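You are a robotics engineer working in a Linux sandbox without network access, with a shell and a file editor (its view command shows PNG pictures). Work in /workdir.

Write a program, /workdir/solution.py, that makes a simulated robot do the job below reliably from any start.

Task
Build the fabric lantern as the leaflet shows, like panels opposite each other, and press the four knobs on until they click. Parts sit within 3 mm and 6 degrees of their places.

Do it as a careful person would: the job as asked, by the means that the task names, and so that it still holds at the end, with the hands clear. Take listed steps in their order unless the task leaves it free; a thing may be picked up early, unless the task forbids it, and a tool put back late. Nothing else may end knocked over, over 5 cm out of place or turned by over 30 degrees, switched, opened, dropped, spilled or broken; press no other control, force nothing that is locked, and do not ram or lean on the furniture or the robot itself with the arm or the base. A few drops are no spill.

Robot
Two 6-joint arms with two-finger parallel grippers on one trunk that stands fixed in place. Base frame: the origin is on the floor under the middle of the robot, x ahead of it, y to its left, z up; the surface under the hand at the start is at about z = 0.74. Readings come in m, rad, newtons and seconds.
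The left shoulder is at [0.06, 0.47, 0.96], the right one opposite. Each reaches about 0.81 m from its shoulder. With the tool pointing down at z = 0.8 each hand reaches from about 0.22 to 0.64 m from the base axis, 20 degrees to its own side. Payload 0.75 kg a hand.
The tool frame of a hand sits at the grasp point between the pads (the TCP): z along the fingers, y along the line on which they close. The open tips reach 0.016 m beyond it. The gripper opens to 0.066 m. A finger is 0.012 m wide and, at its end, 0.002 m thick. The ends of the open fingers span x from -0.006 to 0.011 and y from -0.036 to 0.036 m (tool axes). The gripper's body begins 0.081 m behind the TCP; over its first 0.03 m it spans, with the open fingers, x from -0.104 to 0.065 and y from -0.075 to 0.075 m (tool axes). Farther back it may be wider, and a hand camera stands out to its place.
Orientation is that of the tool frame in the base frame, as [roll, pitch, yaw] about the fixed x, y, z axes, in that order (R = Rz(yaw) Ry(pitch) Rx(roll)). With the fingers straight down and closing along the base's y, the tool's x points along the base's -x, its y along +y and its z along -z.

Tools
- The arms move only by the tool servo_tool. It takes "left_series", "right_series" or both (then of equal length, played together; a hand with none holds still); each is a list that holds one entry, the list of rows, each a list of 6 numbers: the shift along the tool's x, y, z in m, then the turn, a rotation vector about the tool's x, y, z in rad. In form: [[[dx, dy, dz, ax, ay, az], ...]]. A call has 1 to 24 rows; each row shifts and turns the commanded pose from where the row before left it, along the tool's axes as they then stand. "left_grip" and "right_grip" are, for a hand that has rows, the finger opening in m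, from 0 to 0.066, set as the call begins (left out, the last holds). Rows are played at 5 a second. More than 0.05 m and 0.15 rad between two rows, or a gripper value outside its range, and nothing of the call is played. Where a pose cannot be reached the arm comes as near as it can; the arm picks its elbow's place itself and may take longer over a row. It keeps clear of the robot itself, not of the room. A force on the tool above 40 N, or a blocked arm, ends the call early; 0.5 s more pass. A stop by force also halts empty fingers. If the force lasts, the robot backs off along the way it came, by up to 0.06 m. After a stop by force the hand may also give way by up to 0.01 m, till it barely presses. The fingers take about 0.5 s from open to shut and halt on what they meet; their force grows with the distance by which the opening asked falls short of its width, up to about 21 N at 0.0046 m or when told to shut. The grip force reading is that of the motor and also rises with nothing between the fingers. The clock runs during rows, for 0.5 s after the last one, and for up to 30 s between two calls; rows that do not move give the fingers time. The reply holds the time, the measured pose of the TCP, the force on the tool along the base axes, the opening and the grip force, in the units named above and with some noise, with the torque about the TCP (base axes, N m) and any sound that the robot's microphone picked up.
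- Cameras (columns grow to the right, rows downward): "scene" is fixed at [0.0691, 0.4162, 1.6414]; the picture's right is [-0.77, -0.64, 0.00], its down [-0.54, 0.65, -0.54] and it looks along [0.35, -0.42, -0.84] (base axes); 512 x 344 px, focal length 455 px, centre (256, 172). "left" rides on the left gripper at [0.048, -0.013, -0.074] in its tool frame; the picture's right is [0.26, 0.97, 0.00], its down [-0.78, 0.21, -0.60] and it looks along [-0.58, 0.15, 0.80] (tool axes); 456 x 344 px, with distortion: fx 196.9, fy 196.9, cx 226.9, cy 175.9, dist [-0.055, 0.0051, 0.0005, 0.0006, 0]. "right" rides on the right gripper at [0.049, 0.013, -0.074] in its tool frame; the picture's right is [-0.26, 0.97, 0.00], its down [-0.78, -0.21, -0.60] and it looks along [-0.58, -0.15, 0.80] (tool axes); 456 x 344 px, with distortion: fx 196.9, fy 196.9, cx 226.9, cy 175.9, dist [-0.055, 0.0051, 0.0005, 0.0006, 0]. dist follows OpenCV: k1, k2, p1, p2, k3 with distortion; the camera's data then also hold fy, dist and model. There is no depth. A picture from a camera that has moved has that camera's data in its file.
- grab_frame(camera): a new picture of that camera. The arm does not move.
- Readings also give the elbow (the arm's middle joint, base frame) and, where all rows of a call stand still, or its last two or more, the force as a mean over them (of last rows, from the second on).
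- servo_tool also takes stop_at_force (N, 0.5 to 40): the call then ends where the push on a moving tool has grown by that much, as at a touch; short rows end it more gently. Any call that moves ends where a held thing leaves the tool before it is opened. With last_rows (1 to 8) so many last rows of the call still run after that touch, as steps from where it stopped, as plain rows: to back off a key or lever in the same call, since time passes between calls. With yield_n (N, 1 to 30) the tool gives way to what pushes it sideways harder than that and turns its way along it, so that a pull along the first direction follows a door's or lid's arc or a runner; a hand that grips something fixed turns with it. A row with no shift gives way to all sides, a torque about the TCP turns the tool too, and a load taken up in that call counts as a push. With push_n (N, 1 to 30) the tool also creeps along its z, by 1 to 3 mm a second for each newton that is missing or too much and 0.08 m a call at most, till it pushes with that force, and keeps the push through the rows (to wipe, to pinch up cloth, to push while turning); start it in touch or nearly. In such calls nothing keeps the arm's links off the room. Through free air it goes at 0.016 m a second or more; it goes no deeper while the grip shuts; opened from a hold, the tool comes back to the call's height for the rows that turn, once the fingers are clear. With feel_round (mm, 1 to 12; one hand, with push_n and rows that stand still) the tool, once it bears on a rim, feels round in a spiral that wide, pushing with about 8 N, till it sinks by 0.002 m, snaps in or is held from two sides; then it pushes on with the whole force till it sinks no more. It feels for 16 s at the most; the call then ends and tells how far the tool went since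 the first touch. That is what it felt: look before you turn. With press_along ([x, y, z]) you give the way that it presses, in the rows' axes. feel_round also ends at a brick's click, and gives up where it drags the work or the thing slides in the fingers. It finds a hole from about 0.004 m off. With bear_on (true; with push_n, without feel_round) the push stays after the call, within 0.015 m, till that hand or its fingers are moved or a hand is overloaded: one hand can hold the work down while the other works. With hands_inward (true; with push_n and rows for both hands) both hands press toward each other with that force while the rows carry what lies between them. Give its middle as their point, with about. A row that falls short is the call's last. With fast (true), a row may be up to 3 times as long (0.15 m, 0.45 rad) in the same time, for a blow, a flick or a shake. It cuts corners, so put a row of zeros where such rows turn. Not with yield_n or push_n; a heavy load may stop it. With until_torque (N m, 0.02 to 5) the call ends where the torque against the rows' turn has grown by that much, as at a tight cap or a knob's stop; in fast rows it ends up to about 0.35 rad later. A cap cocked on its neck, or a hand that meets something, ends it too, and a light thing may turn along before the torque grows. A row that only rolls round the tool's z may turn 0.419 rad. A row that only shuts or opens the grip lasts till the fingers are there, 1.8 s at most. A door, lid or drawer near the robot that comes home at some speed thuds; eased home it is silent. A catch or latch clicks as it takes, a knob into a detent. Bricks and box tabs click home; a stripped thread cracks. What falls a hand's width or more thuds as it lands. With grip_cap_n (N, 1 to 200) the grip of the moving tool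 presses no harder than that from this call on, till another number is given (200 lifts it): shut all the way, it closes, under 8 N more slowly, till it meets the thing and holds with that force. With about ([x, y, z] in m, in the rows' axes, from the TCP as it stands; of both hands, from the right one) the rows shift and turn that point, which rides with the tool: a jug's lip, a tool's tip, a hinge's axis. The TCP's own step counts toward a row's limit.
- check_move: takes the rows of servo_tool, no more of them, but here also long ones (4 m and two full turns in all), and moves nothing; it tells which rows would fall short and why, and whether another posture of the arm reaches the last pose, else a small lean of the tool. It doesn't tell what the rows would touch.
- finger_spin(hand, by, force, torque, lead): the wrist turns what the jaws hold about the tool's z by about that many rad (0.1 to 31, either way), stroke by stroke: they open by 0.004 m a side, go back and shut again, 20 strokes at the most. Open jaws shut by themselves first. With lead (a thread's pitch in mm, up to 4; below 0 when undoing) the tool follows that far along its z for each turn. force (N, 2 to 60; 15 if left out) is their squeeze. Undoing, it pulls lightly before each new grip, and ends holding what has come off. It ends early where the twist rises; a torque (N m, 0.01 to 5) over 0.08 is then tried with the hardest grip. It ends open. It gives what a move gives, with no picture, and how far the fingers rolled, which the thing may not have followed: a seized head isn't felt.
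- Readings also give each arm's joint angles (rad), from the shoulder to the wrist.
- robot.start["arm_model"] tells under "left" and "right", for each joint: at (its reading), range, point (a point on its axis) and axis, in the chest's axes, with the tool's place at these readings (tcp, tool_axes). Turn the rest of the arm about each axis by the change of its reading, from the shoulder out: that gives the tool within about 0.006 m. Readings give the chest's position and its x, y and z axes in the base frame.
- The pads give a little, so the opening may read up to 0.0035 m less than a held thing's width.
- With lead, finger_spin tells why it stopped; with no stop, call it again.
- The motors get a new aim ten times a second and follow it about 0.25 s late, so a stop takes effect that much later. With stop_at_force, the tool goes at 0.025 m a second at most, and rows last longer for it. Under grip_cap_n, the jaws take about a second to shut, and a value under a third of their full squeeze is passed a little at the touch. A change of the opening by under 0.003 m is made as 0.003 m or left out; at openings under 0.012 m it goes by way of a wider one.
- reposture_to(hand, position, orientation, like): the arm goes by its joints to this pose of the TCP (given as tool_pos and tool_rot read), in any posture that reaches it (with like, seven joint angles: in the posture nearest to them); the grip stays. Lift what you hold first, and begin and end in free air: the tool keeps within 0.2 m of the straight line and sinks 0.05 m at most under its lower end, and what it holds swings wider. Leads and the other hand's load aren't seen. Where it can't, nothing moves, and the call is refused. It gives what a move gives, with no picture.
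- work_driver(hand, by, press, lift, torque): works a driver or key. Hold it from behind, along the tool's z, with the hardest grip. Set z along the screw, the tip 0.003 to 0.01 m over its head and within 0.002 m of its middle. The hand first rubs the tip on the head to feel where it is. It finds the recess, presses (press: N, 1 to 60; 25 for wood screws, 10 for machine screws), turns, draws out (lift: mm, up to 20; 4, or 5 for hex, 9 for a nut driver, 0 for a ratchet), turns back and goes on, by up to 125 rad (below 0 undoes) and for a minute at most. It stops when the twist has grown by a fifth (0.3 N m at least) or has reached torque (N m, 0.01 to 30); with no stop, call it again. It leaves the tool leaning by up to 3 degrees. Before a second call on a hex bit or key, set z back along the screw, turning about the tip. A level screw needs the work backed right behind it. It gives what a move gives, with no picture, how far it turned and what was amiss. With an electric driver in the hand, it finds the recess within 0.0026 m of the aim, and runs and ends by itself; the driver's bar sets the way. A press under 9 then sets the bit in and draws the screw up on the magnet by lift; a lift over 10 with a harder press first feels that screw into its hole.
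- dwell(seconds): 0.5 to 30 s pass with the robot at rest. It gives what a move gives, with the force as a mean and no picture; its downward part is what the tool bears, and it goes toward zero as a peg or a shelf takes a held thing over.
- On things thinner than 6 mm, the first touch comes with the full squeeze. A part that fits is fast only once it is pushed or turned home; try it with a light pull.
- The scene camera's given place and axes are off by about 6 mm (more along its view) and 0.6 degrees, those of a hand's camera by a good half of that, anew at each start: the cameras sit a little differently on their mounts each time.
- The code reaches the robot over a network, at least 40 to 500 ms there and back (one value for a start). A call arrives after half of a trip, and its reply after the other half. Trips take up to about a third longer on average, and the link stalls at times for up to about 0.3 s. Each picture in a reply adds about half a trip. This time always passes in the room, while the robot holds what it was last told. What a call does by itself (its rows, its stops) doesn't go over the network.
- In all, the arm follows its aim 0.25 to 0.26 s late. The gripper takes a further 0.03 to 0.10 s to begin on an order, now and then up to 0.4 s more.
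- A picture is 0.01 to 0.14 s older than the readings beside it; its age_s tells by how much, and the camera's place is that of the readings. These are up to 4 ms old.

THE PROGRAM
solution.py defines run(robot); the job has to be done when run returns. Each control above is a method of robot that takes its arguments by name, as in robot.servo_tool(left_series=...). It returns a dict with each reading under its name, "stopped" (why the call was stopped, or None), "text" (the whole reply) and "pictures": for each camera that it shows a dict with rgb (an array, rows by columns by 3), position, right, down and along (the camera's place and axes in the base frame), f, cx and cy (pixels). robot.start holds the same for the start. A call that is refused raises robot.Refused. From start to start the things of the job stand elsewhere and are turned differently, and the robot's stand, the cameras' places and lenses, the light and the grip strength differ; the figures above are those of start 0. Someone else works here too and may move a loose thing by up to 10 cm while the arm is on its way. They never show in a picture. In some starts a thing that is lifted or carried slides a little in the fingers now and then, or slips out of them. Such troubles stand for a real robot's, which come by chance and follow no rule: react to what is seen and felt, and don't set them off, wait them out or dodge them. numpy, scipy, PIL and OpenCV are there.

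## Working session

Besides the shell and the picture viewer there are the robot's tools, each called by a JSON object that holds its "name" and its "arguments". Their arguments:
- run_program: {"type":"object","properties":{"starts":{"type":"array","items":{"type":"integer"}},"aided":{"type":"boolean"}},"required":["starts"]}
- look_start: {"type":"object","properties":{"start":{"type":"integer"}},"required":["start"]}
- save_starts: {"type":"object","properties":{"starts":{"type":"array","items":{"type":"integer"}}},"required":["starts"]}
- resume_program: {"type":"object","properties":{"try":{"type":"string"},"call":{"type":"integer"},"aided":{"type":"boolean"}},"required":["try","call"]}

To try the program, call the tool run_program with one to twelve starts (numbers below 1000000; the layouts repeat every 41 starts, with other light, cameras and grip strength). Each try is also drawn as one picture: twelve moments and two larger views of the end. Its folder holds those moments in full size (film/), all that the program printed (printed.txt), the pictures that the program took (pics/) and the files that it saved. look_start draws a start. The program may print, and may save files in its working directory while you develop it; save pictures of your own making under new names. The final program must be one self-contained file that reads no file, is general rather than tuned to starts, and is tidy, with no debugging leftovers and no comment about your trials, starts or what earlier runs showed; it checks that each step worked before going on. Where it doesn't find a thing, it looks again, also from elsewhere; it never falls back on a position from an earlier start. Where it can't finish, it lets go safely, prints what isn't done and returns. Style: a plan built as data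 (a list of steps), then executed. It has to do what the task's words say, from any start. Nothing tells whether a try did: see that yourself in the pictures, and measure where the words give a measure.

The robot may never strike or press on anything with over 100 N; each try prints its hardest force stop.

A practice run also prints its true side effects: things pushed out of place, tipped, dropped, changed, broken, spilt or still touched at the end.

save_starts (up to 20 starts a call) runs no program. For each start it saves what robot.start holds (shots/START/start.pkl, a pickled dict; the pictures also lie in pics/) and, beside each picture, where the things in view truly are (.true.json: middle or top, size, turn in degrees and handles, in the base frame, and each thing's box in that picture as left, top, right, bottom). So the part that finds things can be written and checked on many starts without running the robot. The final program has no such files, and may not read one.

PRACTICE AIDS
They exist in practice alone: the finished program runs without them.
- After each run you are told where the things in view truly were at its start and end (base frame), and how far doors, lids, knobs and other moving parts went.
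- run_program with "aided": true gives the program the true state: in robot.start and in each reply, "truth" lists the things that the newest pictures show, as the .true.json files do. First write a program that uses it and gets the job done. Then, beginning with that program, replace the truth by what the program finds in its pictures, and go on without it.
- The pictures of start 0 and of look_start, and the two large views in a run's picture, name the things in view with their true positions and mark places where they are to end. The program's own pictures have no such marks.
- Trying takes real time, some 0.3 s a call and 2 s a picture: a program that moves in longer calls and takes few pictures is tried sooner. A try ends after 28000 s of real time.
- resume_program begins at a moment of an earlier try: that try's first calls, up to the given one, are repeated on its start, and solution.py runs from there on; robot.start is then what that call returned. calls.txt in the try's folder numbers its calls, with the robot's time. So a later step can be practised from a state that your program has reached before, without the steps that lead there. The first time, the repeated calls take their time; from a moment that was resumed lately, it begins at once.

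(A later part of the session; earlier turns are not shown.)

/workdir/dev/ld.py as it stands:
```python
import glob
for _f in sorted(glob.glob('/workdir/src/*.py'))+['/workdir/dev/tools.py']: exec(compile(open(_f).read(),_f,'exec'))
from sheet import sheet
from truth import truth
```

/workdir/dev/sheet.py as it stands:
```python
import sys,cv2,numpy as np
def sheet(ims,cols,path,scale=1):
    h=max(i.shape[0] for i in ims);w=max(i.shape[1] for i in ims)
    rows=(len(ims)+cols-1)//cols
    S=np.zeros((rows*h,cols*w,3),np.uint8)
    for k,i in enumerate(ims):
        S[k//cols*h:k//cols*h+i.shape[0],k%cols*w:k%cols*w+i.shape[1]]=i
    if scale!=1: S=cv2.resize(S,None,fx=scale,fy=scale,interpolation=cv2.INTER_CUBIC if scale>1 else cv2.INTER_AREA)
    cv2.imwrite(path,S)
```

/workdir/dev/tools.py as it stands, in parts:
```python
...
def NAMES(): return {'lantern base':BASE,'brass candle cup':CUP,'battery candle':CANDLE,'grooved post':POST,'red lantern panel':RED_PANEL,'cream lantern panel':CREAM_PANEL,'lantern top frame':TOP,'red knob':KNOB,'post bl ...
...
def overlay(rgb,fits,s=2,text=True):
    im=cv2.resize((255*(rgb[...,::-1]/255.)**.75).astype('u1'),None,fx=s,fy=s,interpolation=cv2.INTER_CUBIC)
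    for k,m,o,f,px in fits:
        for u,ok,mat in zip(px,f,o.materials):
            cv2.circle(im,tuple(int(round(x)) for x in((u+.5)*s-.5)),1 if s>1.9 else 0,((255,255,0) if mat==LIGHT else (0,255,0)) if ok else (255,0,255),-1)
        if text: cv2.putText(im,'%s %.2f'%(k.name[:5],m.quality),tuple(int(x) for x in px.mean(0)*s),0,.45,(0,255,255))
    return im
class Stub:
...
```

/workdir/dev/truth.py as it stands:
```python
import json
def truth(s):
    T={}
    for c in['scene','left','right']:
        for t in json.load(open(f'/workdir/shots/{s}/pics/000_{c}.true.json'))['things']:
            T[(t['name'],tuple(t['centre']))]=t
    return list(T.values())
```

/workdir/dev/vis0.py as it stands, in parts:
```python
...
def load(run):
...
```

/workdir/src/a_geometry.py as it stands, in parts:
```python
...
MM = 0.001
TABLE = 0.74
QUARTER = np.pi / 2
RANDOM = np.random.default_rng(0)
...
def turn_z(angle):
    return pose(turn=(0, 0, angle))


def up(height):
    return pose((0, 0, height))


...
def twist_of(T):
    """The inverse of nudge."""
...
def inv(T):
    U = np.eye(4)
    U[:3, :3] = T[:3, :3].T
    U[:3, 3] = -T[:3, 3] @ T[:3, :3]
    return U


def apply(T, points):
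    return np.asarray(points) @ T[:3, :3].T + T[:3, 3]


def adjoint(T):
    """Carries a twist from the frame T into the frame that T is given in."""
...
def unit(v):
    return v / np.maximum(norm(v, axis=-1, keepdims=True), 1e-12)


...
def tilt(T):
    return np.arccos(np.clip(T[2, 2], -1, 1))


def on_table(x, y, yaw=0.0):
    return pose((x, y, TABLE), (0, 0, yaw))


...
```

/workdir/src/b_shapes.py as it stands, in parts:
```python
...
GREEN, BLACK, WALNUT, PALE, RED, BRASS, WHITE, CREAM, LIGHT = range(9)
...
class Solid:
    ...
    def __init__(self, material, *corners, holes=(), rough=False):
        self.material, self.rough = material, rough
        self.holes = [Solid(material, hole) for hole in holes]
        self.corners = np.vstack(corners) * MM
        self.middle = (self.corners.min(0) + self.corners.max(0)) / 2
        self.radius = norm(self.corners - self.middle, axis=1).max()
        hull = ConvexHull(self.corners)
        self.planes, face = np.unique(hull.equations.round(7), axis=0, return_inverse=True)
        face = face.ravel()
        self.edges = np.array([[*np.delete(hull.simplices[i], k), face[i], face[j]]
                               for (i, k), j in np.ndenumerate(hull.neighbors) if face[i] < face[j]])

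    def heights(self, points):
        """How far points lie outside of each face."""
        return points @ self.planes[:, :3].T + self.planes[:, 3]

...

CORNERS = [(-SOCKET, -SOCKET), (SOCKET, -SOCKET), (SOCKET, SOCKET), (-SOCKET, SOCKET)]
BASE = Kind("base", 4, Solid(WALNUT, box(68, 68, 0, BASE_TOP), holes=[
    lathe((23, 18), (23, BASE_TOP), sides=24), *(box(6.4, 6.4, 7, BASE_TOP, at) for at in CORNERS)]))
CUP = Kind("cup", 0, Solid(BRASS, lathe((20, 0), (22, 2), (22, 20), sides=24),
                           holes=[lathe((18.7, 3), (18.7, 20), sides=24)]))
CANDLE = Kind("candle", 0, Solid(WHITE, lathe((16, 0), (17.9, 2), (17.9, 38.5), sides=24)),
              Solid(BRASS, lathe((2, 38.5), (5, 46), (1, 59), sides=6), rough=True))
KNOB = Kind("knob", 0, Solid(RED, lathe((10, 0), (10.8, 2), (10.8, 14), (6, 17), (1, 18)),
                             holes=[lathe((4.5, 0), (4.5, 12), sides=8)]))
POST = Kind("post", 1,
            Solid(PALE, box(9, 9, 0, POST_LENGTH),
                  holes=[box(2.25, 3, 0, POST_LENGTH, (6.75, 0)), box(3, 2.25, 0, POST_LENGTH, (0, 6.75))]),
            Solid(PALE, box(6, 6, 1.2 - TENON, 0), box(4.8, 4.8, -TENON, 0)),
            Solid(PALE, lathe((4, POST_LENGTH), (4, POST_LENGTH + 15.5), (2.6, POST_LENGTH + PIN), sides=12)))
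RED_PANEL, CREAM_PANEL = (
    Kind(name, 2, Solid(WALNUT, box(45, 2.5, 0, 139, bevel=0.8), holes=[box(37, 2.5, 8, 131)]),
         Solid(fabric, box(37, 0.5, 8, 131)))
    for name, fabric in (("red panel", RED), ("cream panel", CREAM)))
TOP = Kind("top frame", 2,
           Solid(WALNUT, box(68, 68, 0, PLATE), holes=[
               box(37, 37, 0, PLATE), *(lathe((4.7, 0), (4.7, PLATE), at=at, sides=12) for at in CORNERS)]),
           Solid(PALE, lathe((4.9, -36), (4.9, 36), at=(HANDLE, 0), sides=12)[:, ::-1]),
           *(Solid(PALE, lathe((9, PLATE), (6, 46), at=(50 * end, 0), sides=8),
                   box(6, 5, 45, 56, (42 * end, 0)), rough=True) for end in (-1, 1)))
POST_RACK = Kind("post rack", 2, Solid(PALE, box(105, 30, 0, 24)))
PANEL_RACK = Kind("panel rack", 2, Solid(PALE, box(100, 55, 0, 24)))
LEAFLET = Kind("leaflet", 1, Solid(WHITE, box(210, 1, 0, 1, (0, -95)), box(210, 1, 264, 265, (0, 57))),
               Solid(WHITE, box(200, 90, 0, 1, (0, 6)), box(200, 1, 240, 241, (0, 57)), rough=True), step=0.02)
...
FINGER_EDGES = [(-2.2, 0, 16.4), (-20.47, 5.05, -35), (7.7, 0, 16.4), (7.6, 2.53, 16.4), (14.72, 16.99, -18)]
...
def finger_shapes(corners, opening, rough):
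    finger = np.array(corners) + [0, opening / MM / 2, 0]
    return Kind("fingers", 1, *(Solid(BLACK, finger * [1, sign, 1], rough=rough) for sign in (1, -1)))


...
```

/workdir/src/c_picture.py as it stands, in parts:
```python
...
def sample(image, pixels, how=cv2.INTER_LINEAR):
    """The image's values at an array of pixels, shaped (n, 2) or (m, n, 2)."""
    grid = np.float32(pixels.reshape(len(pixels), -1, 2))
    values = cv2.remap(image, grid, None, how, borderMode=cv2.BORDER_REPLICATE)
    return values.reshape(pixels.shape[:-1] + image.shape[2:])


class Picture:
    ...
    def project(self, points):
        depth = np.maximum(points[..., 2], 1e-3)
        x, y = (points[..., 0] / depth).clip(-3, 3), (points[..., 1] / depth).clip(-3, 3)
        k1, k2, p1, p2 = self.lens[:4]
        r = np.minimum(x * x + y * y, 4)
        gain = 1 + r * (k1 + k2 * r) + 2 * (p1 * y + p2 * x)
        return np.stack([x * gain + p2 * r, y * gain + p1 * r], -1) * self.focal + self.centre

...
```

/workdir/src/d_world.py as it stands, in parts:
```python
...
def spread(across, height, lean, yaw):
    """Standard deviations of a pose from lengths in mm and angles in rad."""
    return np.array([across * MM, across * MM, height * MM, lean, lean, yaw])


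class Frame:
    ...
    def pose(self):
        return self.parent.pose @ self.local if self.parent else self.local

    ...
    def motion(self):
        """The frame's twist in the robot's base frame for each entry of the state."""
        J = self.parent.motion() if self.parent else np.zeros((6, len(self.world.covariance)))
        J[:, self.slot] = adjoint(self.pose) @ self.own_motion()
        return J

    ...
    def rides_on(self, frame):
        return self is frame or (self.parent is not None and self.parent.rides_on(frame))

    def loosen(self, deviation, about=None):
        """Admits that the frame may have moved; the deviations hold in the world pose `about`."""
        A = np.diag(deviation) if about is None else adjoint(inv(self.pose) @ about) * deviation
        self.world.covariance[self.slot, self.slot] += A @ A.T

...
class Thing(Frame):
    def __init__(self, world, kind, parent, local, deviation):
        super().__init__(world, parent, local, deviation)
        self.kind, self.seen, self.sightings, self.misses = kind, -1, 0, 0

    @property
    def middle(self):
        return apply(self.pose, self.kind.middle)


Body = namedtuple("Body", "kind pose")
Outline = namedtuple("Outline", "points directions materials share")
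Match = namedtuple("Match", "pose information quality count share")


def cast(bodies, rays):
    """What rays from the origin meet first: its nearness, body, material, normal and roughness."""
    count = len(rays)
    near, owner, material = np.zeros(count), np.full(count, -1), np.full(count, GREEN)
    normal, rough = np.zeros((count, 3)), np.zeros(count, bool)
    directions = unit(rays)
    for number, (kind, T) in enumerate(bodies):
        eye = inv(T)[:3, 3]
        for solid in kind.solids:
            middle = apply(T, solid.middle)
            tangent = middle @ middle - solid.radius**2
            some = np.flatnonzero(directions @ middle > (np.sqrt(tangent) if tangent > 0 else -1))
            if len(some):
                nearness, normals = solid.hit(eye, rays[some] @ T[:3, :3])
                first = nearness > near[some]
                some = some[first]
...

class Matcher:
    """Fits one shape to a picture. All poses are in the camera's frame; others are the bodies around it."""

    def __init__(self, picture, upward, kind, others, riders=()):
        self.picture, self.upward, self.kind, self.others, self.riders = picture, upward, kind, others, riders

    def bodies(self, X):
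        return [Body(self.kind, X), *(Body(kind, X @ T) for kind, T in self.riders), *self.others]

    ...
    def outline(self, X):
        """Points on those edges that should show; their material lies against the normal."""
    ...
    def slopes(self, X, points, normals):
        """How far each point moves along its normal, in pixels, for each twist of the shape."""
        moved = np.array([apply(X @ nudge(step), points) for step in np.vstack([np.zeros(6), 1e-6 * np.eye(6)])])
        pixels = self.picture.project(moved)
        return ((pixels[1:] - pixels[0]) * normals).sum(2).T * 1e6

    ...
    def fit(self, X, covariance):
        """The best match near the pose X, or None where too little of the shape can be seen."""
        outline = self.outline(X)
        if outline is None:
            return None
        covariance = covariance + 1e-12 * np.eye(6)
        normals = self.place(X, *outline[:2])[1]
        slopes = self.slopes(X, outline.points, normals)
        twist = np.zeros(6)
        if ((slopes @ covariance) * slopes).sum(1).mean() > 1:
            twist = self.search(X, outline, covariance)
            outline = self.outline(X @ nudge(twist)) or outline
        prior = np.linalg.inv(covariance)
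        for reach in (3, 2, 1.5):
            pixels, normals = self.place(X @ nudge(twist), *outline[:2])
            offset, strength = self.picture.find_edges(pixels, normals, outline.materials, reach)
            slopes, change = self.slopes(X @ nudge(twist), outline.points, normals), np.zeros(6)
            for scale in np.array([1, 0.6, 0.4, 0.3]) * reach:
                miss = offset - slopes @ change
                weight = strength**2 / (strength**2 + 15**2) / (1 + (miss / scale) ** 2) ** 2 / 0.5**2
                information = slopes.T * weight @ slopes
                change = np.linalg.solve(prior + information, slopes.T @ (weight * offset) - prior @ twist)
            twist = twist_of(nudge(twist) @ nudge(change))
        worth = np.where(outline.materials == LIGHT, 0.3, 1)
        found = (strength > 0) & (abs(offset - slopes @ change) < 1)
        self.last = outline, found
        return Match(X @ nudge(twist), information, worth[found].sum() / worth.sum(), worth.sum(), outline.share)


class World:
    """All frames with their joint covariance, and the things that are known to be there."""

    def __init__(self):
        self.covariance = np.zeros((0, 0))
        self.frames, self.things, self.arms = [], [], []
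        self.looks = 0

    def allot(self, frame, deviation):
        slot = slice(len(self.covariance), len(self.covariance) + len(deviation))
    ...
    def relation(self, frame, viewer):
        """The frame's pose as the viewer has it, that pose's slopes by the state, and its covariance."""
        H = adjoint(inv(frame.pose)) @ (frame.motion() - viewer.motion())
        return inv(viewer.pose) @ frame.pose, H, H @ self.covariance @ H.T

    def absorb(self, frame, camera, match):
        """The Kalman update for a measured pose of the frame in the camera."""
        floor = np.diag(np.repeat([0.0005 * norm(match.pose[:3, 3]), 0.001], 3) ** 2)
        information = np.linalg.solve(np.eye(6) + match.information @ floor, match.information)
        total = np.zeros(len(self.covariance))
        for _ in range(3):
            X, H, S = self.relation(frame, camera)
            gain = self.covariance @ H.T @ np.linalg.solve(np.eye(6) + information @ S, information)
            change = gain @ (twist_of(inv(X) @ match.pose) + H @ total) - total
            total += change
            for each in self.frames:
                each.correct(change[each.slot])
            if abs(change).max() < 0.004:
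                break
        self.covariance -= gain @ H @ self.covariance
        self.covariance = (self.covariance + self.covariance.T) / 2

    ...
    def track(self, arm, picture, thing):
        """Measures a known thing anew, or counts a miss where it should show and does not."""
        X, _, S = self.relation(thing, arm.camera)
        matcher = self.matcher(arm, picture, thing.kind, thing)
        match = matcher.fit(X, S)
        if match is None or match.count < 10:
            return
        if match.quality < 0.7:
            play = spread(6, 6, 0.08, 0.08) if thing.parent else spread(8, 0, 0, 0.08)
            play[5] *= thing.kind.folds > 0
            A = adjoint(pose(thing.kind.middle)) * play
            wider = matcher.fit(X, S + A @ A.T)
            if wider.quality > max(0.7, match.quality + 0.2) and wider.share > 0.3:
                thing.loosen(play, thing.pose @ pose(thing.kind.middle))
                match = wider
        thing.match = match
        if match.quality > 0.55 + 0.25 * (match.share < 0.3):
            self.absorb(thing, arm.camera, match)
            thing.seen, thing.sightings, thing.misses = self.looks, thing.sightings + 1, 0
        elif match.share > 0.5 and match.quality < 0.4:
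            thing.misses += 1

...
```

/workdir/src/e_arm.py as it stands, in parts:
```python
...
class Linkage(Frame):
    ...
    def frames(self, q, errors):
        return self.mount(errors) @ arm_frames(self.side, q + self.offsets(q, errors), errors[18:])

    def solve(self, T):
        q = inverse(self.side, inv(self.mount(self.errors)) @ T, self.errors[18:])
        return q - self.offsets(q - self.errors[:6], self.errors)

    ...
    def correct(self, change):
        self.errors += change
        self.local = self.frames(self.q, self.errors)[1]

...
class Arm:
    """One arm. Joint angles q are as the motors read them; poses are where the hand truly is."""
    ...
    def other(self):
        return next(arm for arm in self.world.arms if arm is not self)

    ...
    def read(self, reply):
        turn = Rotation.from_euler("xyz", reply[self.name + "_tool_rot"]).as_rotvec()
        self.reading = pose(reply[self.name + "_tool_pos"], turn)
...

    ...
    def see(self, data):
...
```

View /workdir/v/a.png

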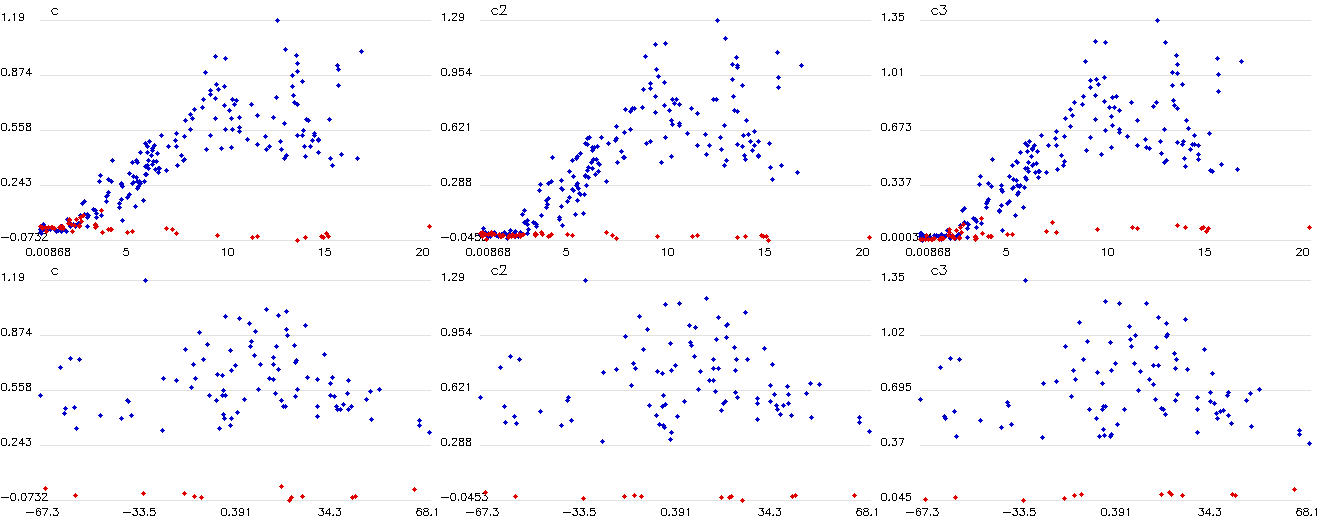

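```bash
cd /workdir; python - <<'E'
import re
s=open('src/d_world.py').read()
i=s.index('class World:')
head=s[:i]
head=head.replace('''        self.kind, self.seen, self.sightings, self.misses = kind, -1, 0, 0

    @property
    def middle(self):
        return apply(self.pose, self.kind.middle)
''','''        self.kind, self.seen, self.sightings, self.misses = kind, -1, 0, 0
        self.clues, self.identified, self.seat = np.zeros(4), kind not in (POST, *PANELS), None

    @property
    def middle(self):
        return apply(self.pose, self.kind.middle)

    @property
    def body(self):
        return Body(self.kind, self.pose)

    def rename_sides(self, turn):
        """Turns the frame within the thing, which stays where it is, and so does what rides on it."""
        A, P = adjoint(inv(turn)), self.world.covariance
        self.local = self.local @ turn
        P[self.slot] = A @ P[self.slot]
        P[:, self.slot] = P[:, self.slot] @ A.T
        for rider in self.world.things:
            if rider.parent is self:
                rider.local = inv(turn) @ rider.local

    def play(self, shift, turn):
        """Deviations for a move within the support, and the pose in which they hold."""
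        if self.parent:
            return spread(shift, shift, turn, turn * (self.kind.folds > 0)), self.pose @ pose(self.kind.middle)
        return spread(shift, 0, 0, turn * (self.kind.folds > 0 or tilt(self.pose) > 0.5)), pose(self.middle)
''').replace('Body = namedtuple("Body", "kind pose")\n','')
head=head.replace('''class Matcher:''','''def in_view(picture, camera, bodies, points):
    """The pixels of points for a camera pose, and whether each of them shows."""
    back = inv(camera)
    points = apply(back, points)
    pixels = picture.project(points)
    shows = picture.shows(pixels, 8) & (points[:, 2] > 0.02)
    shows[shows] = cast([Body(kind, back @ T) for kind, T in bodies], points[shows])[0] < 1.001
    return pixels, shows


class Matcher:''')
head=head.replace('''worth.sum(), outline.share)

''','''worth.sum(), outline.share)

    def likeness(self, X):
        """How well the colours within the shape's outline agree with the picture."""
        pixels = self.picture.project(apply(X, self.kind.points)).clip(0, self.picture.size - 1)
        pixels = RANDOM.uniform(pixels.min(0), pixels.max(0), (400, 2))
        _, owner, material, _, rough = cast(self.bodies(X), self.picture.rays(pixels))
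        own = (owner == 0) & ~rough
        return self.picture.cue(material[own], pixels[own]).mean() if own.any() else 0

''')
open('src/d_frames.py','w').write(head.rstrip('\n')+'\n')
import os;os.remove('src/d_world.py');os.rename('src/e_arm.py','src/g_arm.py')
b=open('src/b_shapes.py').read()
b=b.replace('RED_PANEL, CREAM_PANEL = (\n','RED_PANEL, CREAM_PANEL = PANELS = tuple(\n')
b=b.replace('''        self.radius = norm(self.corners - self.middle, axis=1).max()
        hull''','''        self.half, self.radius = np.ptp(self.corners, axis=0) / 2, norm(self.corners - self.middle, axis=1).max()
        hull''')
b=b.replace('''

CORNERS = [''','''

Body = namedtuple("Body", "kind pose")


def gap(one, other, enough):
    """Roughly the free distance between two bodies, up to what is enough."""
    if norm(apply(one.pose, one.kind.middle) - apply(other.pose, other.kind.middle)) > (
            one.kind.radius + other.kind.radius + max(enough, 0)):
        return enough
    for a, b in ((one, other), (other, one)):
        points = apply(inv(b.pose) @ a.pose, a.kind.points)
        for solid in b.kind.solids:
            near = points[(abs(points - solid.middle) < solid.half + enough).all(1)]
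            enough = solid.heights(near).max(1).min(initial=enough)
    return enough


CORNERS = [''',1)
open('src/b_shapes.py','w').write(b)
E
cat > src/e_finding.py <<'E'


# ---------------------------------------------------------------------------------------- finding things

KIT = {LEAFLET: 1, BASE: 1, TOP: 1, POST_RACK: 1, PANEL_RACK: 1, CUP: 1, CANDLE: 1, KNOB: 4}
RIDERS = {POST_RACK: [Body(POST, pose((x * MM, 0, 24 * MM))) for x in (-78, -26, 26, 78)],
          PANEL_RACK: [Body(CREAM_PANEL, pose((x * MM, 0, 6 * MM), (0, 0, QUARTER))) for x in (-72, -24, 24, 72)]}
AREA = np.array([[0.17, -0.68], [0.70, 0.56]])
CELLS = np.array([(x, y, TABLE) for x in np.arange(*AREA[:, 0], 0.025) for y in np.arange(*AREA[:, 1], 0.025)])


def within_area(points, margin):
    return np.all((points[..., :2] > AREA[0] - margin) & (points[..., :2] < AREA[1] + margin), -1)


class Template:
    """A resting shape as seen from above: spots on it with their materials, and a ring of spots around it.

    Places in the plane are complex numbers.
    """

    def __init__(self, kind, rest):
        self.kind, self.rest = kind, rest
        steps = np.linspace(-1, 1, 40) * (kind.radius + 0.012)
        middle = apply(rest, kind.middle)
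        spots = (steps[:, None] + 1j * steps).ravel() + complex(*middle[:2])
        rays = np.column_stack([spots.real, spots.imag, np.full(len(spots), -50)])
        near, _, material, _, _ = cast([Body(kind, up(-50) @ rest)], rays)
        inner, height, material = spots[near > 0], 50 - 50 / near[near > 0], material[near > 0]
        distance = abs(spots[:, None] - inner)
        ring = np.flatnonzero(abs(distance.min(1) - 0.006 - 0.04 * kind.radius) < 0.002 + 0.02 * kind.radius)
        some, ring = RANDOM.choice(len(inner), 48), RANDOM.choice(ring, 32)
        self.spots = np.concatenate([inner[some], spots[ring], spots[ring]])
        self.heights = TABLE + np.concatenate([height[some], height[distance[ring].argmin(1)], np.zeros(32)])
        self.materials = np.concatenate([material[some], np.full(64, GREEN)])

    def score(self, picture, camera, free, places, yaws):
        spots = places[:, None] + np.exp(1j * yaws)[:, None] * self.spots
        points = np.dstack([spots.real, spots.imag, np.broadcast_to(self.heights, spots.shape)])
        pixels = picture.project(np.float32(apply(inv(camera), points)))
        usable = picture.shows(pixels) & (sample(free, pixels) > 0)
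        cue, bare = picture.cue(self.materials, pixels), sample(picture.cues[GREEN], pixels)
        inner = np.where(usable, 0.7 * cue + 0.3 * (1 - bare), 0.3)[:, :48]
        ring = np.where(usable, cue, 0.6)[:, 48:]
        return (2 * inner.mean(1) + np.maximum(ring[:, :32], ring[:, 32:]).mean(1)) / 3

    def guesses(self, picture, camera, free, most):
        """Poses on the table at which the shape covers free pixels of its colour, the best first."""
        near_table = cv2.dilate(np.uint8(picture.cues[GREEN] > 0.6), np.ones((15, 15)))
        pixels = np.argwhere((picture.cues[self.kind.solids[0].material] > 0.6) & free & near_table)[:, ::-1]
        if len(pixels) < 12:
            return
        rays = picture.rays(RANDOM.choice(pixels, 1200)) @ camera[:3, :3].T
        anchors, yaws = RANDOM.integers(48, size=1200), RANDOM.uniform(-np.pi, np.pi, 1200)
        hits = camera[:3, 3] + rays * ((self.heights[anchors] - camera[2, 3]) / np.minimum(rays[:, 2], -1e-3))[:, None]
        keep = within_area(hits, self.kind.radius)
        places, yaws = (hits[:, 0] + 1j * hits[:, 1] - np.exp(1j * yaws) * self.spots[anchors])[keep], yaws[keep]
        scores = self.score(picture, camera, free, places, yaws) if keep.any() else np.zeros(1)
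        for _ in range(most):
            if scores.max() < 0.5:
                return
            place, yaw = places[scores.argmax()], yaws[scores.argmax()]
            scores[abs(places - place) < 0.025 + self.kind.radius / 2] = 0
            for width in (0.25, 0.15, 0.08, 0.04):
                jitter = width * RANDOM.normal(size=(3, 80)) * (np.arange(80) > 0)
                tries = place + self.kind.radius * (jitter[0] + 1j * jitter[1]), yaw + jitter[2]
                results = self.score(picture, camera, free, *tries)
                place, yaw = (values[np.argsort(-results)[:3]].mean() for values in tries)
            if results.max() > 0.6:
                yield on_table(place.real, place.imag, yaw) @ self.rest


def groove_clues(picture, camera, bodies, T):
    """For each side of a post: +1 where a dark groove shows, -1 where the side is plain, else 0."""
    strips = MM * np.array([[9.2, y, z] for z in range(15, 136, 8) for y in np.linspace(-6, 6, 9)])
    clues = np.zeros(4)
    for side in range(4):
        pixels, shows = in_view(picture, camera, bodies, apply(T @ turn_z(side * QUARTER), strips))
        pixels = pixels.reshape(-1, 9, 2)[shows.reshape(-1, 9).all(1)]
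        if len(pixels) > 4:
            across = unit(pixels[-1, 4] - pixels[0, 4])[::-1] * [1, -1]
            if abs((pixels[:, -1] - pixels[:, 0]) @ across).mean() > 5.5:
                light = sample(picture.cues[LIGHT], pixels).mean(0)
                clues[side] = np.sign(min(light[:3].max(), light[6:].max()) - light[3:6].min() - 0.13)
    return clues


def fabric_clue(picture, camera, bodies, T):
    """Up to +1 where a panel's fabric shows red, down to -1 where it shows cream."""
    spots = MM * np.array(list(itertools.product(range(-24, 25, 12), (-1, 1), range(30, 115, 14))))
    pixels, shows = in_view(picture, camera, bodies, apply(T, spots))
    if shows.sum() < 10 or cv2.contourArea(cv2.convexHull(np.float32(pixels[shows]))) < 150:
        return 0
    return (sample(picture.cues[RED], pixels[shows]) - sample(picture.cues[CREAM], pixels[shows])).mean()
E
cat > src/f_world.py <<'E'


# ------------------------------------------------------------------------------------------------- world

class World:
    """All frames with their joint covariance, and the things that are known to be there."""

    def __init__(self):
        self.covariance = np.zeros((0, 0))
        self.frames, self.things, self.arms = [], [], []
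        self.templates = [Template(kind, np.eye(4)) for kind in KIT]
        self.unseen, self.is_table = np.ones(len(CELLS)), np.zeros(len(CELLS), bool)
        self.looks = 0

    def allot(self, frame, deviation):
        slot = slice(len(self.covariance), len(self.covariance) + len(deviation))
        self.covariance = np.pad(self.covariance, (0, len(deviation)))
        self.covariance[slot, slot] = np.diag(np.square(deviation))
        self.frames.append(frame)
        return slot

    def fade(self, frame, keep):
        self.covariance[frame.slot] *= keep
        self.covariance[:, frame.slot] *= keep

    def add(self, kind, parent, local, deviation, about=None):
        thing = Thing(self, kind, parent, local, np.zeros(6))
        thing.loosen(deviation, about)
        self.things.append(thing)
        return thing

    def forget(self, thing):
        """Gives a thing up as lost; the search for it will begin around its last place."""
        self.things = [other for other in self.things if not other.rides_on(thing)]
        self.unseen = np.maximum(self.unseen, 0.1 + np.exp(-(norm((CELLS - thing.middle)[:, :2], axis=1) / 0.13) ** 2))

    def all(self, *kinds):
        return [thing for thing in self.things if thing.kind in kinds]

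    def bodies(self, *leave_out):
        return [thing.body for thing in self.things if not any(map(thing.rides_on, leave_out))]

    def relation(self, frame, viewer):
        """The frame's pose as the viewer has it, that pose's slopes by the state, and its covariance."""
        H = adjoint(inv(frame.pose)) @ (frame.motion() - viewer.motion())
        return inv(viewer.pose) @ frame.pose, H, H @ self.covariance @ H.T

    def absorb(self, frame, camera, match):
        """The Kalman update for a measured pose of the frame in the camera."""
        floor = np.diag(np.repeat([0.0005 * norm(match.pose[:3, 3]), 0.001], 3) ** 2)
        information = np.linalg.solve(np.eye(6) + match.information @ floor, match.information)
        total = np.zeros(len(self.covariance))
        for _ in range(3):
            X, H, S = self.relation(frame, camera)
            gain = self.covariance @ H.T @ np.linalg.solve(np.eye(6) + information @ S, information)
            change = gain @ (twist_of(inv(X) @ match.pose) + H @ total) - total
            total += change
            for each in self.frames:
                each.correct(change[each.slot])
            if abs(change).max() < 0.004:
                break
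        self.covariance -= gain @ (H @ self.covariance)
        self.covariance = (self.covariance + self.covariance.T) / 2

    def scene(self, arm, leave_out=None):
        """All that the arm's camera may see."""
        return [t.body for t in self.things if t is not leave_out] + arm.bodies()[:1] + arm.other.bodies()

    def matcher(self, arm, picture, kind, leave_out=None, riders=()):
        back = inv(arm.camera.pose)
        return Matcher(picture, back[:3, 2], kind, [Body(k, back @ T) for k, T in self.scene(arm, leave_out)], riders)

    def track(self, arm, picture, thing):
        """Measures a known thing anew, or counts a miss where it should show and does not."""
        if thing.kind in PANELS and not thing.identified:
            thing.clues[0] += fabric_clue(picture, arm.camera.pose, self.scene(arm), thing.pose)
            thing.kind, thing.identified = RED_PANEL if thing.clues[0] > 0 else CREAM_PANEL, abs(thing.clues[0]) > 1.2
        X, _, S = self.relation(thing, arm.camera)
        matcher = self.matcher(arm, picture, thing.kind, thing)
        match = matcher.fit(X, S)
        if match is None or match.count < 8:
            return
        if match.quality < 0.7:
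            play, about = thing.play(7, 0.08)
            A = adjoint(inv(thing.pose) @ about) * play
            wider = matcher.fit(X, S + A @ A.T)
            if wider.quality > max(0.7, match.quality + 0.2) and wider.share > 0.3:
                thing.loosen(play, about)
                match = wider
        if match.quality > 0.55 + 0.25 * (match.share < 0.3):
            self.absorb(thing, arm.camera, match)
            thing.seen, thing.sightings, thing.misses = self.looks, thing.sightings + 1, 0
            if thing.kind is POST and not thing.identified:
                self.read_grooves(arm, picture, thing)
        elif match.share > 0.5 and match.quality < 0.4:
            thing.misses += 1 if matcher.likeness(X) < 0.4 else 0.3

    def read_grooves(self, arm, picture, post):
        clues = post.clues + groove_clues(picture, arm.camera.pose, self.scene(arm), post.pose)
        turns = max(range(4), key=lambda k: np.roll(clues, -k) @ [1, 1, -1, -1])
        post.rename_sides(turn_z(turns * QUARTER))
        post.clues = np.roll(clues, -turns)
        post.identified = min(post.clues[:2] - post.clues[2:]) > 0

    def unexplained(self, arm, picture):
        """A mask of the pixels that show nothing known."""
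        grid = np.dstack(np.meshgrid(*(np.arange(1.5, size, 4) for size in picture.size)))
        near = cast(self.matcher(arm, picture, None).others, picture.rays(grid.reshape(-1, 2)))[0]
        free = cv2.resize(np.uint8(near == 0).reshape(grid.shape[:2]), picture.size, interpolation=cv2.INTER_NEAREST)
        return cv2.erode(free, np.ones((3, 3)))

    def admit(self, arm, picture, kind, T):
        """Adds a thing near the guessed pose if the picture bears it out."""
        deviation = spread(3 + 0.06 * kind.radius / MM, 0.1, 0.001, 0.1 * (kind.folds > 0 or tilt(T) > 0.5))
        about = pose(apply(T, kind.middle))
        A, H = adjoint(inv(T) @ about) * deviation, adjoint(inv(T)) @ arm.camera.motion()
        matcher = self.matcher(arm, picture, kind, riders=RIDERS.get(kind, ()))
        X = inv(arm.camera.pose) @ T
        S = H @ self.covariance @ H.T + 100 * A @ A.T
        sideways = matcher.slopes(X, np.array([kind.middle] * 2), np.eye(2))
        held = np.vstack([sideways / norm(sideways @ A, axis=1)[:, None], 10 * adjoint(T)[5]])
        S -= S @ held.T @ np.linalg.solve(np.eye(3) + held @ S @ held.T, held @ S)
        match = matcher.fit(X, (S + S.T) / 2)
        if match is None or match.quality < 0.7 or match.share < 0.45 or matcher.likeness(match.pose) < 0.6:
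            return False
        if any(gap(Body(kind, T), body, 0) < -8 * MM for body in self.bodies()):
            return False
        thing = self.add(kind, None, T, 10 * deviation * [1, 1, 0.1, 0.1, 0.1, 0.5], about)
        self.absorb(thing, arm.camera, match)
        thing.seen, thing.sightings = self.looks, 1
        for rider, local in RIDERS.get(kind, ()):
            lean = [0, 0, 0, 0.05 * (rider in PANELS), 0, 0]
            self.add(rider, thing, local, spread(1.2, 0.3, 0.004, 0.02) + lean)
        return True

    def discover(self, arm, picture):
        free = None
        for template in self.templates:
            missing = KIT.get(template.kind, 4) - len(self.all(template.kind))
            if missing > 0:
                free = self.unexplained(arm, picture) if free is None else free
                for T in template.guesses(picture, arm.camera.pose, free, missing + 2):
                    if missing and self.admit(arm, picture, template.kind, T):
                        missing, free = missing - 1, None

    def observe(self, arm, picture):
        self.looks += 1
        if arm.opening > 15 * MM:
            X, _, S = self.relation(arm.hand, arm.camera)
            match = Matcher(picture, np.zeros(3), finger_shapes(FINGER_EDGES, arm.opening, False), []).fit(X, S)
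            if match and match.quality > 0.4:
                arm.finger_looks += 1
                self.absorb(arm.hand, arm.camera, match._replace(information=match.information / arm.finger_looks))
        eye = arm.camera.pose[:3, 3]
        for thing in sorted(self.things, key=lambda t: norm(t.middle - eye) / t.kind.radius):
            self.track(arm, picture, thing)
        for thing in self.things:
            if thing.misses >= min(thing.sightings, 2) and not thing.parent:
                self.forget(thing)
        self.discover(arm, picture)
        pixels, shows = in_view(picture, arm.camera.pose, self.scene(arm), CELLS)
        self.unseen *= 1 - shows * sharpness(eye, CELLS)
        self.is_table |= shows & (sample(picture.cues[GREEN], pixels) > 0.8)


def sharpness(eye, cells):
    """The chance that a small thing on these cells of the table is noticed from the eye."""
    return np.clip(2.2 - 4 * norm(cells - eye, axis=1), 0, 0.75)
E
sed -i 's/^    for t in g(LEAFLET): .*/    for t in g(LEAFLET): w.add(LEAFLET,None,on_table(*t["centre"][:2],np.radians(t["yaw"])),spread(2,.1,.001,.01))/' dev/tools.py
cat > dev/t2.py <<'E'
# detection on start pictures / recorded runs
exec(open('/workdir/dev/ld.py').read())
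def judge(w,s):
    N=NAMES();o=[]
    for t in w.things:
        c=[norm(t.middle[:2]-x['centre'][:2]) for x in truth(s) if N[x['name']] is t.kind]
        if t.parent is None: o.append('%s%s'%(t.kind.name[:4],':%.0f'%(1e3*min(c)) if c else ''))
    return ' '.join(o)
if sys.argv[1]=='shots':
    for s in map(int,sys.argv[2:]) if sys.argv[2:] else range(41):
        o=pickle.load(open(f'/workdir/shots/{s}/start.pkl','rb'));w=World();A={h:Arm(Stub(o),w,h) for h in('left','right')};t=time.time()
        for h in A: A[h].see(o['pictures'][h])
        print(s,'%.1fs'%(time.time()-t),judge(w,s))
else:
    run=sys.argv[1];s=int(run.split('start')[1])%41
    L=pickle.load(open(f'/workdir/runs/{run}/rec.pkl','rb'));w=World();r=Stub(L[0][2]);A={h:Arm(r,w,h) for h in('left','right')};out=[]
    for n,k,o in L:
        if n=='note': continue
        if 't' in o:
            for a in A.values(): a.read(o)
        for h,d in (o.get('pictures') or {}).items():
            if h=='scene': continue
            FITS.clear();t=time.time();A[h].see(d);out.append(overlay(d['rgb'],FITS))
            if len(out)<8 or len(out)%6==0: print(len(out)-1,h,'%.2fs'%(time.time()-t),judge(w,s),[(t.kind.name[0],int(t.identified)) for t in w.things if t.parent])
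    if sys.argv[2:]: sheet([out[int(i)] for i in sys.argv[2:]],2,'/workdir/v/a.png')
E
OMP_NUM_THREADS=1 python dev/t2.py shots
```

```text
0 0.8s base:7 top :8 post knob:8 knob:6 knob:6 pane cand:10
1 0.8s base:11 top :13 post cup:6 knob:10 knob:10 knob:8 knob:9
2 0.7s base:380 post cup:12 cand:20 knob:8 knob:15 knob:13 knob:22 pane
3 0.8s top :4 post knob:4 knob:4 knob:5 knob:4 base:5 pane cup:5
4 0.8s base:278 post cup:9 knob:8 knob:7 knob:14 pane knob:10
5 0.6s base:5 top :8 post cand:8 knob:8 knob:7 knob:6 knob:5
6 0.8s base:296 post cup:9 cand:21 knob:15 knob:27 knob:32 leaf pane knob:20
7 0.7s base:1 post knob:4 knob:3 pane cand:6 knob:7
8 0.8s base:4 top :4 post knob:5 cup:6 cand:6 knob:4 knob:5 knob:5
9 0.7s base:3 top :4 post cand:3 knob:4 knob:4 leaf cup:1 knob:4
10 0.7s base:1 top :1 post knob:1 cup:3 cand:3 knob:3
11 0.7s base:247 post knob:10 knob:15 pane cand:21 knob:13 knob:22
12 0.8s base:226 post cand:18 knob:4 leaf pane cup:16 knob:14 knob:15
13 0.8s base:311 post knob:20 knob:22 knob:27 cand:18 knob:22
14 0.9s base:287 post:23 knob:25 cup:25 cand:19
15 0.7s base:8 top :8 post cup:7 cand:7 knob:7 knob:7 knob:9
16 0.9s base:415 post:44 cand:38 knob:33 knob:9 cup:76 knob:34
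17 0.8s base:232 post knob:19 cup:17 cand:28 knob:18
18 0.8s base:5 top :5 post knob:4 knob:6
19 0.7s base:1 top :4 post cand:2 knob:2 knob:1 knob:2 pane cup:2 knob:1
20 0.7s post knob:3 knob:6 base:4 pane cup:11
21 1.0s top :11 pane knob:10 knob:12 base:3 post cup:6 cand:4 knob:7 knob:5
22 0.9s base:370 post knob:11 pane cup:7 knob:5 knob:5
23 0.8s base:9 top :11 post knob:6 knob:10 pane cup:17 cand:11 knob:15
24 0.8s base:289 post knob:9 knob:10 knob:13 cand:14 knob:12
25 0.8s base:3 top :11 post knob:6 knob:8 knob:2 pane cand:11
26 0.9s base:15 top :25 post knob:20 knob:15 knob:21 knob:23
27 0.9s base:10 top :13 post knob:4 knob:7 knob:18 knob:4 pane cup:5 cand:6
28 0.9s base:4 top :4 post knob:5 knob:4 knob:3 pane:5 knob:4
29 1.0s top :15 post cand:13 knob:15 knob:14 knob:22 knob:24 pane cup:18
30 1.0s base:259 post knob:67 knob:6 knob:11 knob:17
31 1.0s base:355 post knob:19 knob:30 knob:19 pane cup:19 cand:16
32 0.8s base:381 post cand:18 knob:14 knob:16 knob:22 knob:9 pane
33 0.9s post cup:17 cand:10 knob:14 knob:17 knob:15 knob:20 base:22
34 0.9s base:11 top :8 post knob:6 knob:16
35 0.9s base:305 post knob:11 knob:8 knob:18
36 0.9s base:369 post cand:19 knob:18 knob:14 knob:16 knob:19
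37 0.9s top :9 post knob:10 knob:7 knob:9 base:8 cand:11 knob:10
38 0.9s base:322 post cand:37 knob:34 knob:34 knob:33 cup:36 knob:39
39 1.0s base:218 post cand:9 knob:17 knob:7 pane cup:22 knob:5 knob:9
40 0.9s base:9 post knob:7 knob:14 knob:16 leaf pane cand:6 knob:4
```

```bash
cd /workdir; cat > dev/t3.py <<'E'
exec(open('/workdir/dev/ld.py').read())
R=[];_adm=World.admit;_lk=Matcher.likeness
def adm(s,arm,p,kind,T):
    n=len(FITS);m=s.matcher(arm,p,kind,riders=RIDERS.get(kind,()));r=_adm(s,arm,p,kind,T)
    if len(FITS)>n:
        f=FITS[-1][1];N=NAMES();ks={POST_RACK:(POST,),PANEL_RACK:PANELS}.get(kind)
        c=[x['centre'][:2] for x in truth(S) if N[x['name']] is kind] if not ks else [np.mean([x['centre'][:2] for x in truth(S) if N[x['name']] in ks],0)]
        if kind is LEAFLET: c=[[.73,-.04]]
        d=min([norm(apply(T,kind.middle)[:2]-x) for x in c]+[9])
        R.append((kind.name,S,d,f.quality,f.share,f.count,m.likeness(f.pose),r,*T[:2,3]))
    return r
World.admit=adm
for S in range(41):
    o=pickle.load(open(f'/workdir/shots/{S}/start.pkl','rb'));w=World();A={h:Arm(Stub(o),w,h) for h in('left','right')}
    for h in A: A[h].see(o['pictures'][h])
for k in KIT:
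    X=np.array([r[1:] for r in R if r[0]==k.name]);g=X[:,1]<.09+.1*(k is LEAFLET)
    print(k.name,'good',g.sum(),'taken',X[g,6].sum(),'q/share/count/like 5,25,50%:',np.percentile(X[g,2:6],[5,25,50],axis=0).T.round(2).tolist())
    B=X[~g];print(' bad',len(B));print(B[B[:,2]>.55][:8])
E
sed -i 's/matcher.likeness(match.pose) < 0.6/matcher.likeness(match.pose) < 0.75/' src/f_world.py; OMP_NUM_THREADS=1 python dev/t3.py
```

```text
leaflet good 84 taken 0.0 q/share/count/like 5,25,50%: [[0.06, 0.12, 0.17], [0.25, 0.45, 0.64], [17.15, 34.75, 46.0], [0.46, 0.62, 0.7]]
 bad 140
[[12.    0.24  0.56  0.86 14.3   0.79  0.    0.75 -0.28]
 [13.    0.45  0.84  0.33 37.    0.74  0.    0.94  0.35]
 [14.    0.21  0.6   0.73 40.    0.58  0.    0.9   0.08]
 [16.    0.21  0.82  0.45 77.    0.69  0.    0.68 -0.25]
 [18.    0.21  0.76  0.24 50.    0.72  0.    0.61 -0.21]
 [26.    0.42  0.59  0.34 34.    0.89  0.    0.88  0.35]
 [40.    0.31  0.7   0.37 30.    0.88  0.    0.85 -0.32]]
base good 52 taken 38.0 q/share/count/like 5,25,50%: [[0.32, 0.92, 0.95], [0.35, 0.55, 0.73], [30.51, 50.05, 63.95], [0.68, 0.88, 0.92]]
 bad 44
[[  1.     0.3    0.68   0.87  69.2    0.57   0.     0.43   0.26]
 [  2.     0.34   0.77   0.99  88.     0.61   0.     0.32   0.24]
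 [  3.     0.39   0.69   0.61  51.4    0.61   0.     0.45   0.08]
 [  4.     0.26   0.83   1.   117.4    0.66   0.     0.33   0.16]
 [  5.     0.35   0.76   0.54  47.2    0.75   1.     0.45   0.29]
 [  6.     0.32   0.77   0.99  96.3    0.59   0.     0.4    0.23]
 [ 11.     0.24   0.83   1.   113.2    0.62   0.     0.37   0.21]
 [ 11.     0.26   0.84   1.   114.3    0.62   0.     0.36   0.23]]
top frame good 47 taken 35.0 q/share/count/like 5,25,50%: [[0.67, 0.81, 0.88], [0.45, 0.9, 0.99], [51.23, 139.85, 170.1], [0.63, 0.8, 0.88]]
 bad 7
[[ 1.    0.29  0.58  0.39 36.1   0.83  0.    0.56 -0.01]]
post rack good 45 taken 38.0 q/share/count/like 5,25,50%: [[0.31, 0.92, 0.98], [0.59, 0.7, 0.77], [40.48, 52.6, 61.1], [0.71, 0.84, 0.86]]
 bad 12
[[ 9.    0.6   0.78  0.78 60.8   0.64  0.    0.33 -0.31]
 [ 9.    0.95  0.87  0.26 10.1   0.84  0.    0.43 -0.68]
 [37.    0.13  0.56  0.74 58.7   0.85  0.    0.55  0.32]
 [37.    0.92  0.62  0.43 19.    0.9   0.    0.34 -0.7 ]
 [40.    0.55  0.74  0.73 55.2   0.75  1.    0.44 -0.31]]
panel rack good 21 taken 8.0 q/share/count/like 5,25,50%: [[0.07, 0.09, 0.4], [0.43, 0.67, 0.72], [37.0, 61.1, 65.3], [0.26, 0.35, 0.47]]
 bad 88
[[ 0.    0.35  0.73  0.54 33.4   0.94  1.    0.43 -0.67]
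 [ 1.    0.34  0.58  0.58 46.8   0.88  0.    0.22 -0.25]
 [ 1.    0.34  0.65  0.54 40.    0.79  0.    0.22 -0.22]
 [ 2.    0.37  0.76  0.43 15.3   0.9   0.    0.46 -0.7 ]
 [ 6.    0.44  0.7   0.59 27.1   0.78  1.    0.38 -0.73]
 [ 7.    0.38  0.73  0.57 26.1   0.85  1.    0.4  -0.67]
 [ 8.    0.42  0.79  0.42 14.4   0.95  0.    0.34 -0.77]
 [ 9.    0.58  0.75  0.6  47.7   0.74  0.    0.51  0.25]]
cup good 42 taken 20.0 q/share/count/like 5,25,50%: [[0.52, 0.64, 0.74], [0.38, 1.0, 1.0], [14.32, 28.08, 29.8], [0.33, 0.87, 0.9]]
 bad 0
[]
candle good 32 taken 30.0 q/share/count/like 5,25,50%: [[0.48, 0.83, 0.85], [0.8, 1.0, 1.0], [25.88, 29.8, 31.1], [0.62, 0.87, 0.89]]
 bad 121
[]
knob good 153 taken 121.0 q/share/count/like 5,25,50%: [[1.0, 1.0, 1.0], [0.53, 1.0, 1.0], [9.6, 18.0, 18.0], [0.7, 0.77, 0.81]]
 bad 74
[[ 6.    0.23  0.61  1.   18.    0.61  0.    0.61 -0.29]
 [ 6.    0.22  0.56  1.   18.    0.76  0.    0.58 -0.28]
 [12.    0.33  1.    0.39  7.    0.54  0.    0.67 -0.4 ]
 [17.    0.26  0.64  0.78 14.    0.8   0.    0.59 -0.31]
 [21.    0.46  0.56  1.   18.    0.81  0.    0.71 -0.37]
 [25.    0.35  0.71  0.39  7.    0.45  0.    0.6  -0.32]
 [34.    0.3   0.73  0.61 11.    0.78  1.    0.56 -0.37]]
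```

```bash
cd /workdir; cat > dev/t4.py <<'E'
exec(open('/workdir/dev/ld.py').read())
ims=[]
for S in map(int,sys.argv[1:]):
    o=pickle.load(open(f'/workdir/shots/{S}/start.pkl','rb'));w=World();A={h:Arm(Stub(o),w,h) for h in('left','right')}
    for h in A: FITS.clear();A[h].see(o['pictures'][h])
    ims.append(overlay(o['pictures'][h]['rgb'],[f for f in FITS if f[0] in(PANEL_RACK,POST_RACK,LEAFLET)],1.6))
sheet(ims,2,'/workdir/v/a.png')
E
OMP_NUM_THREADS=1 python dev/t4.py 0 1 9 16
```

```text
(no output)
```

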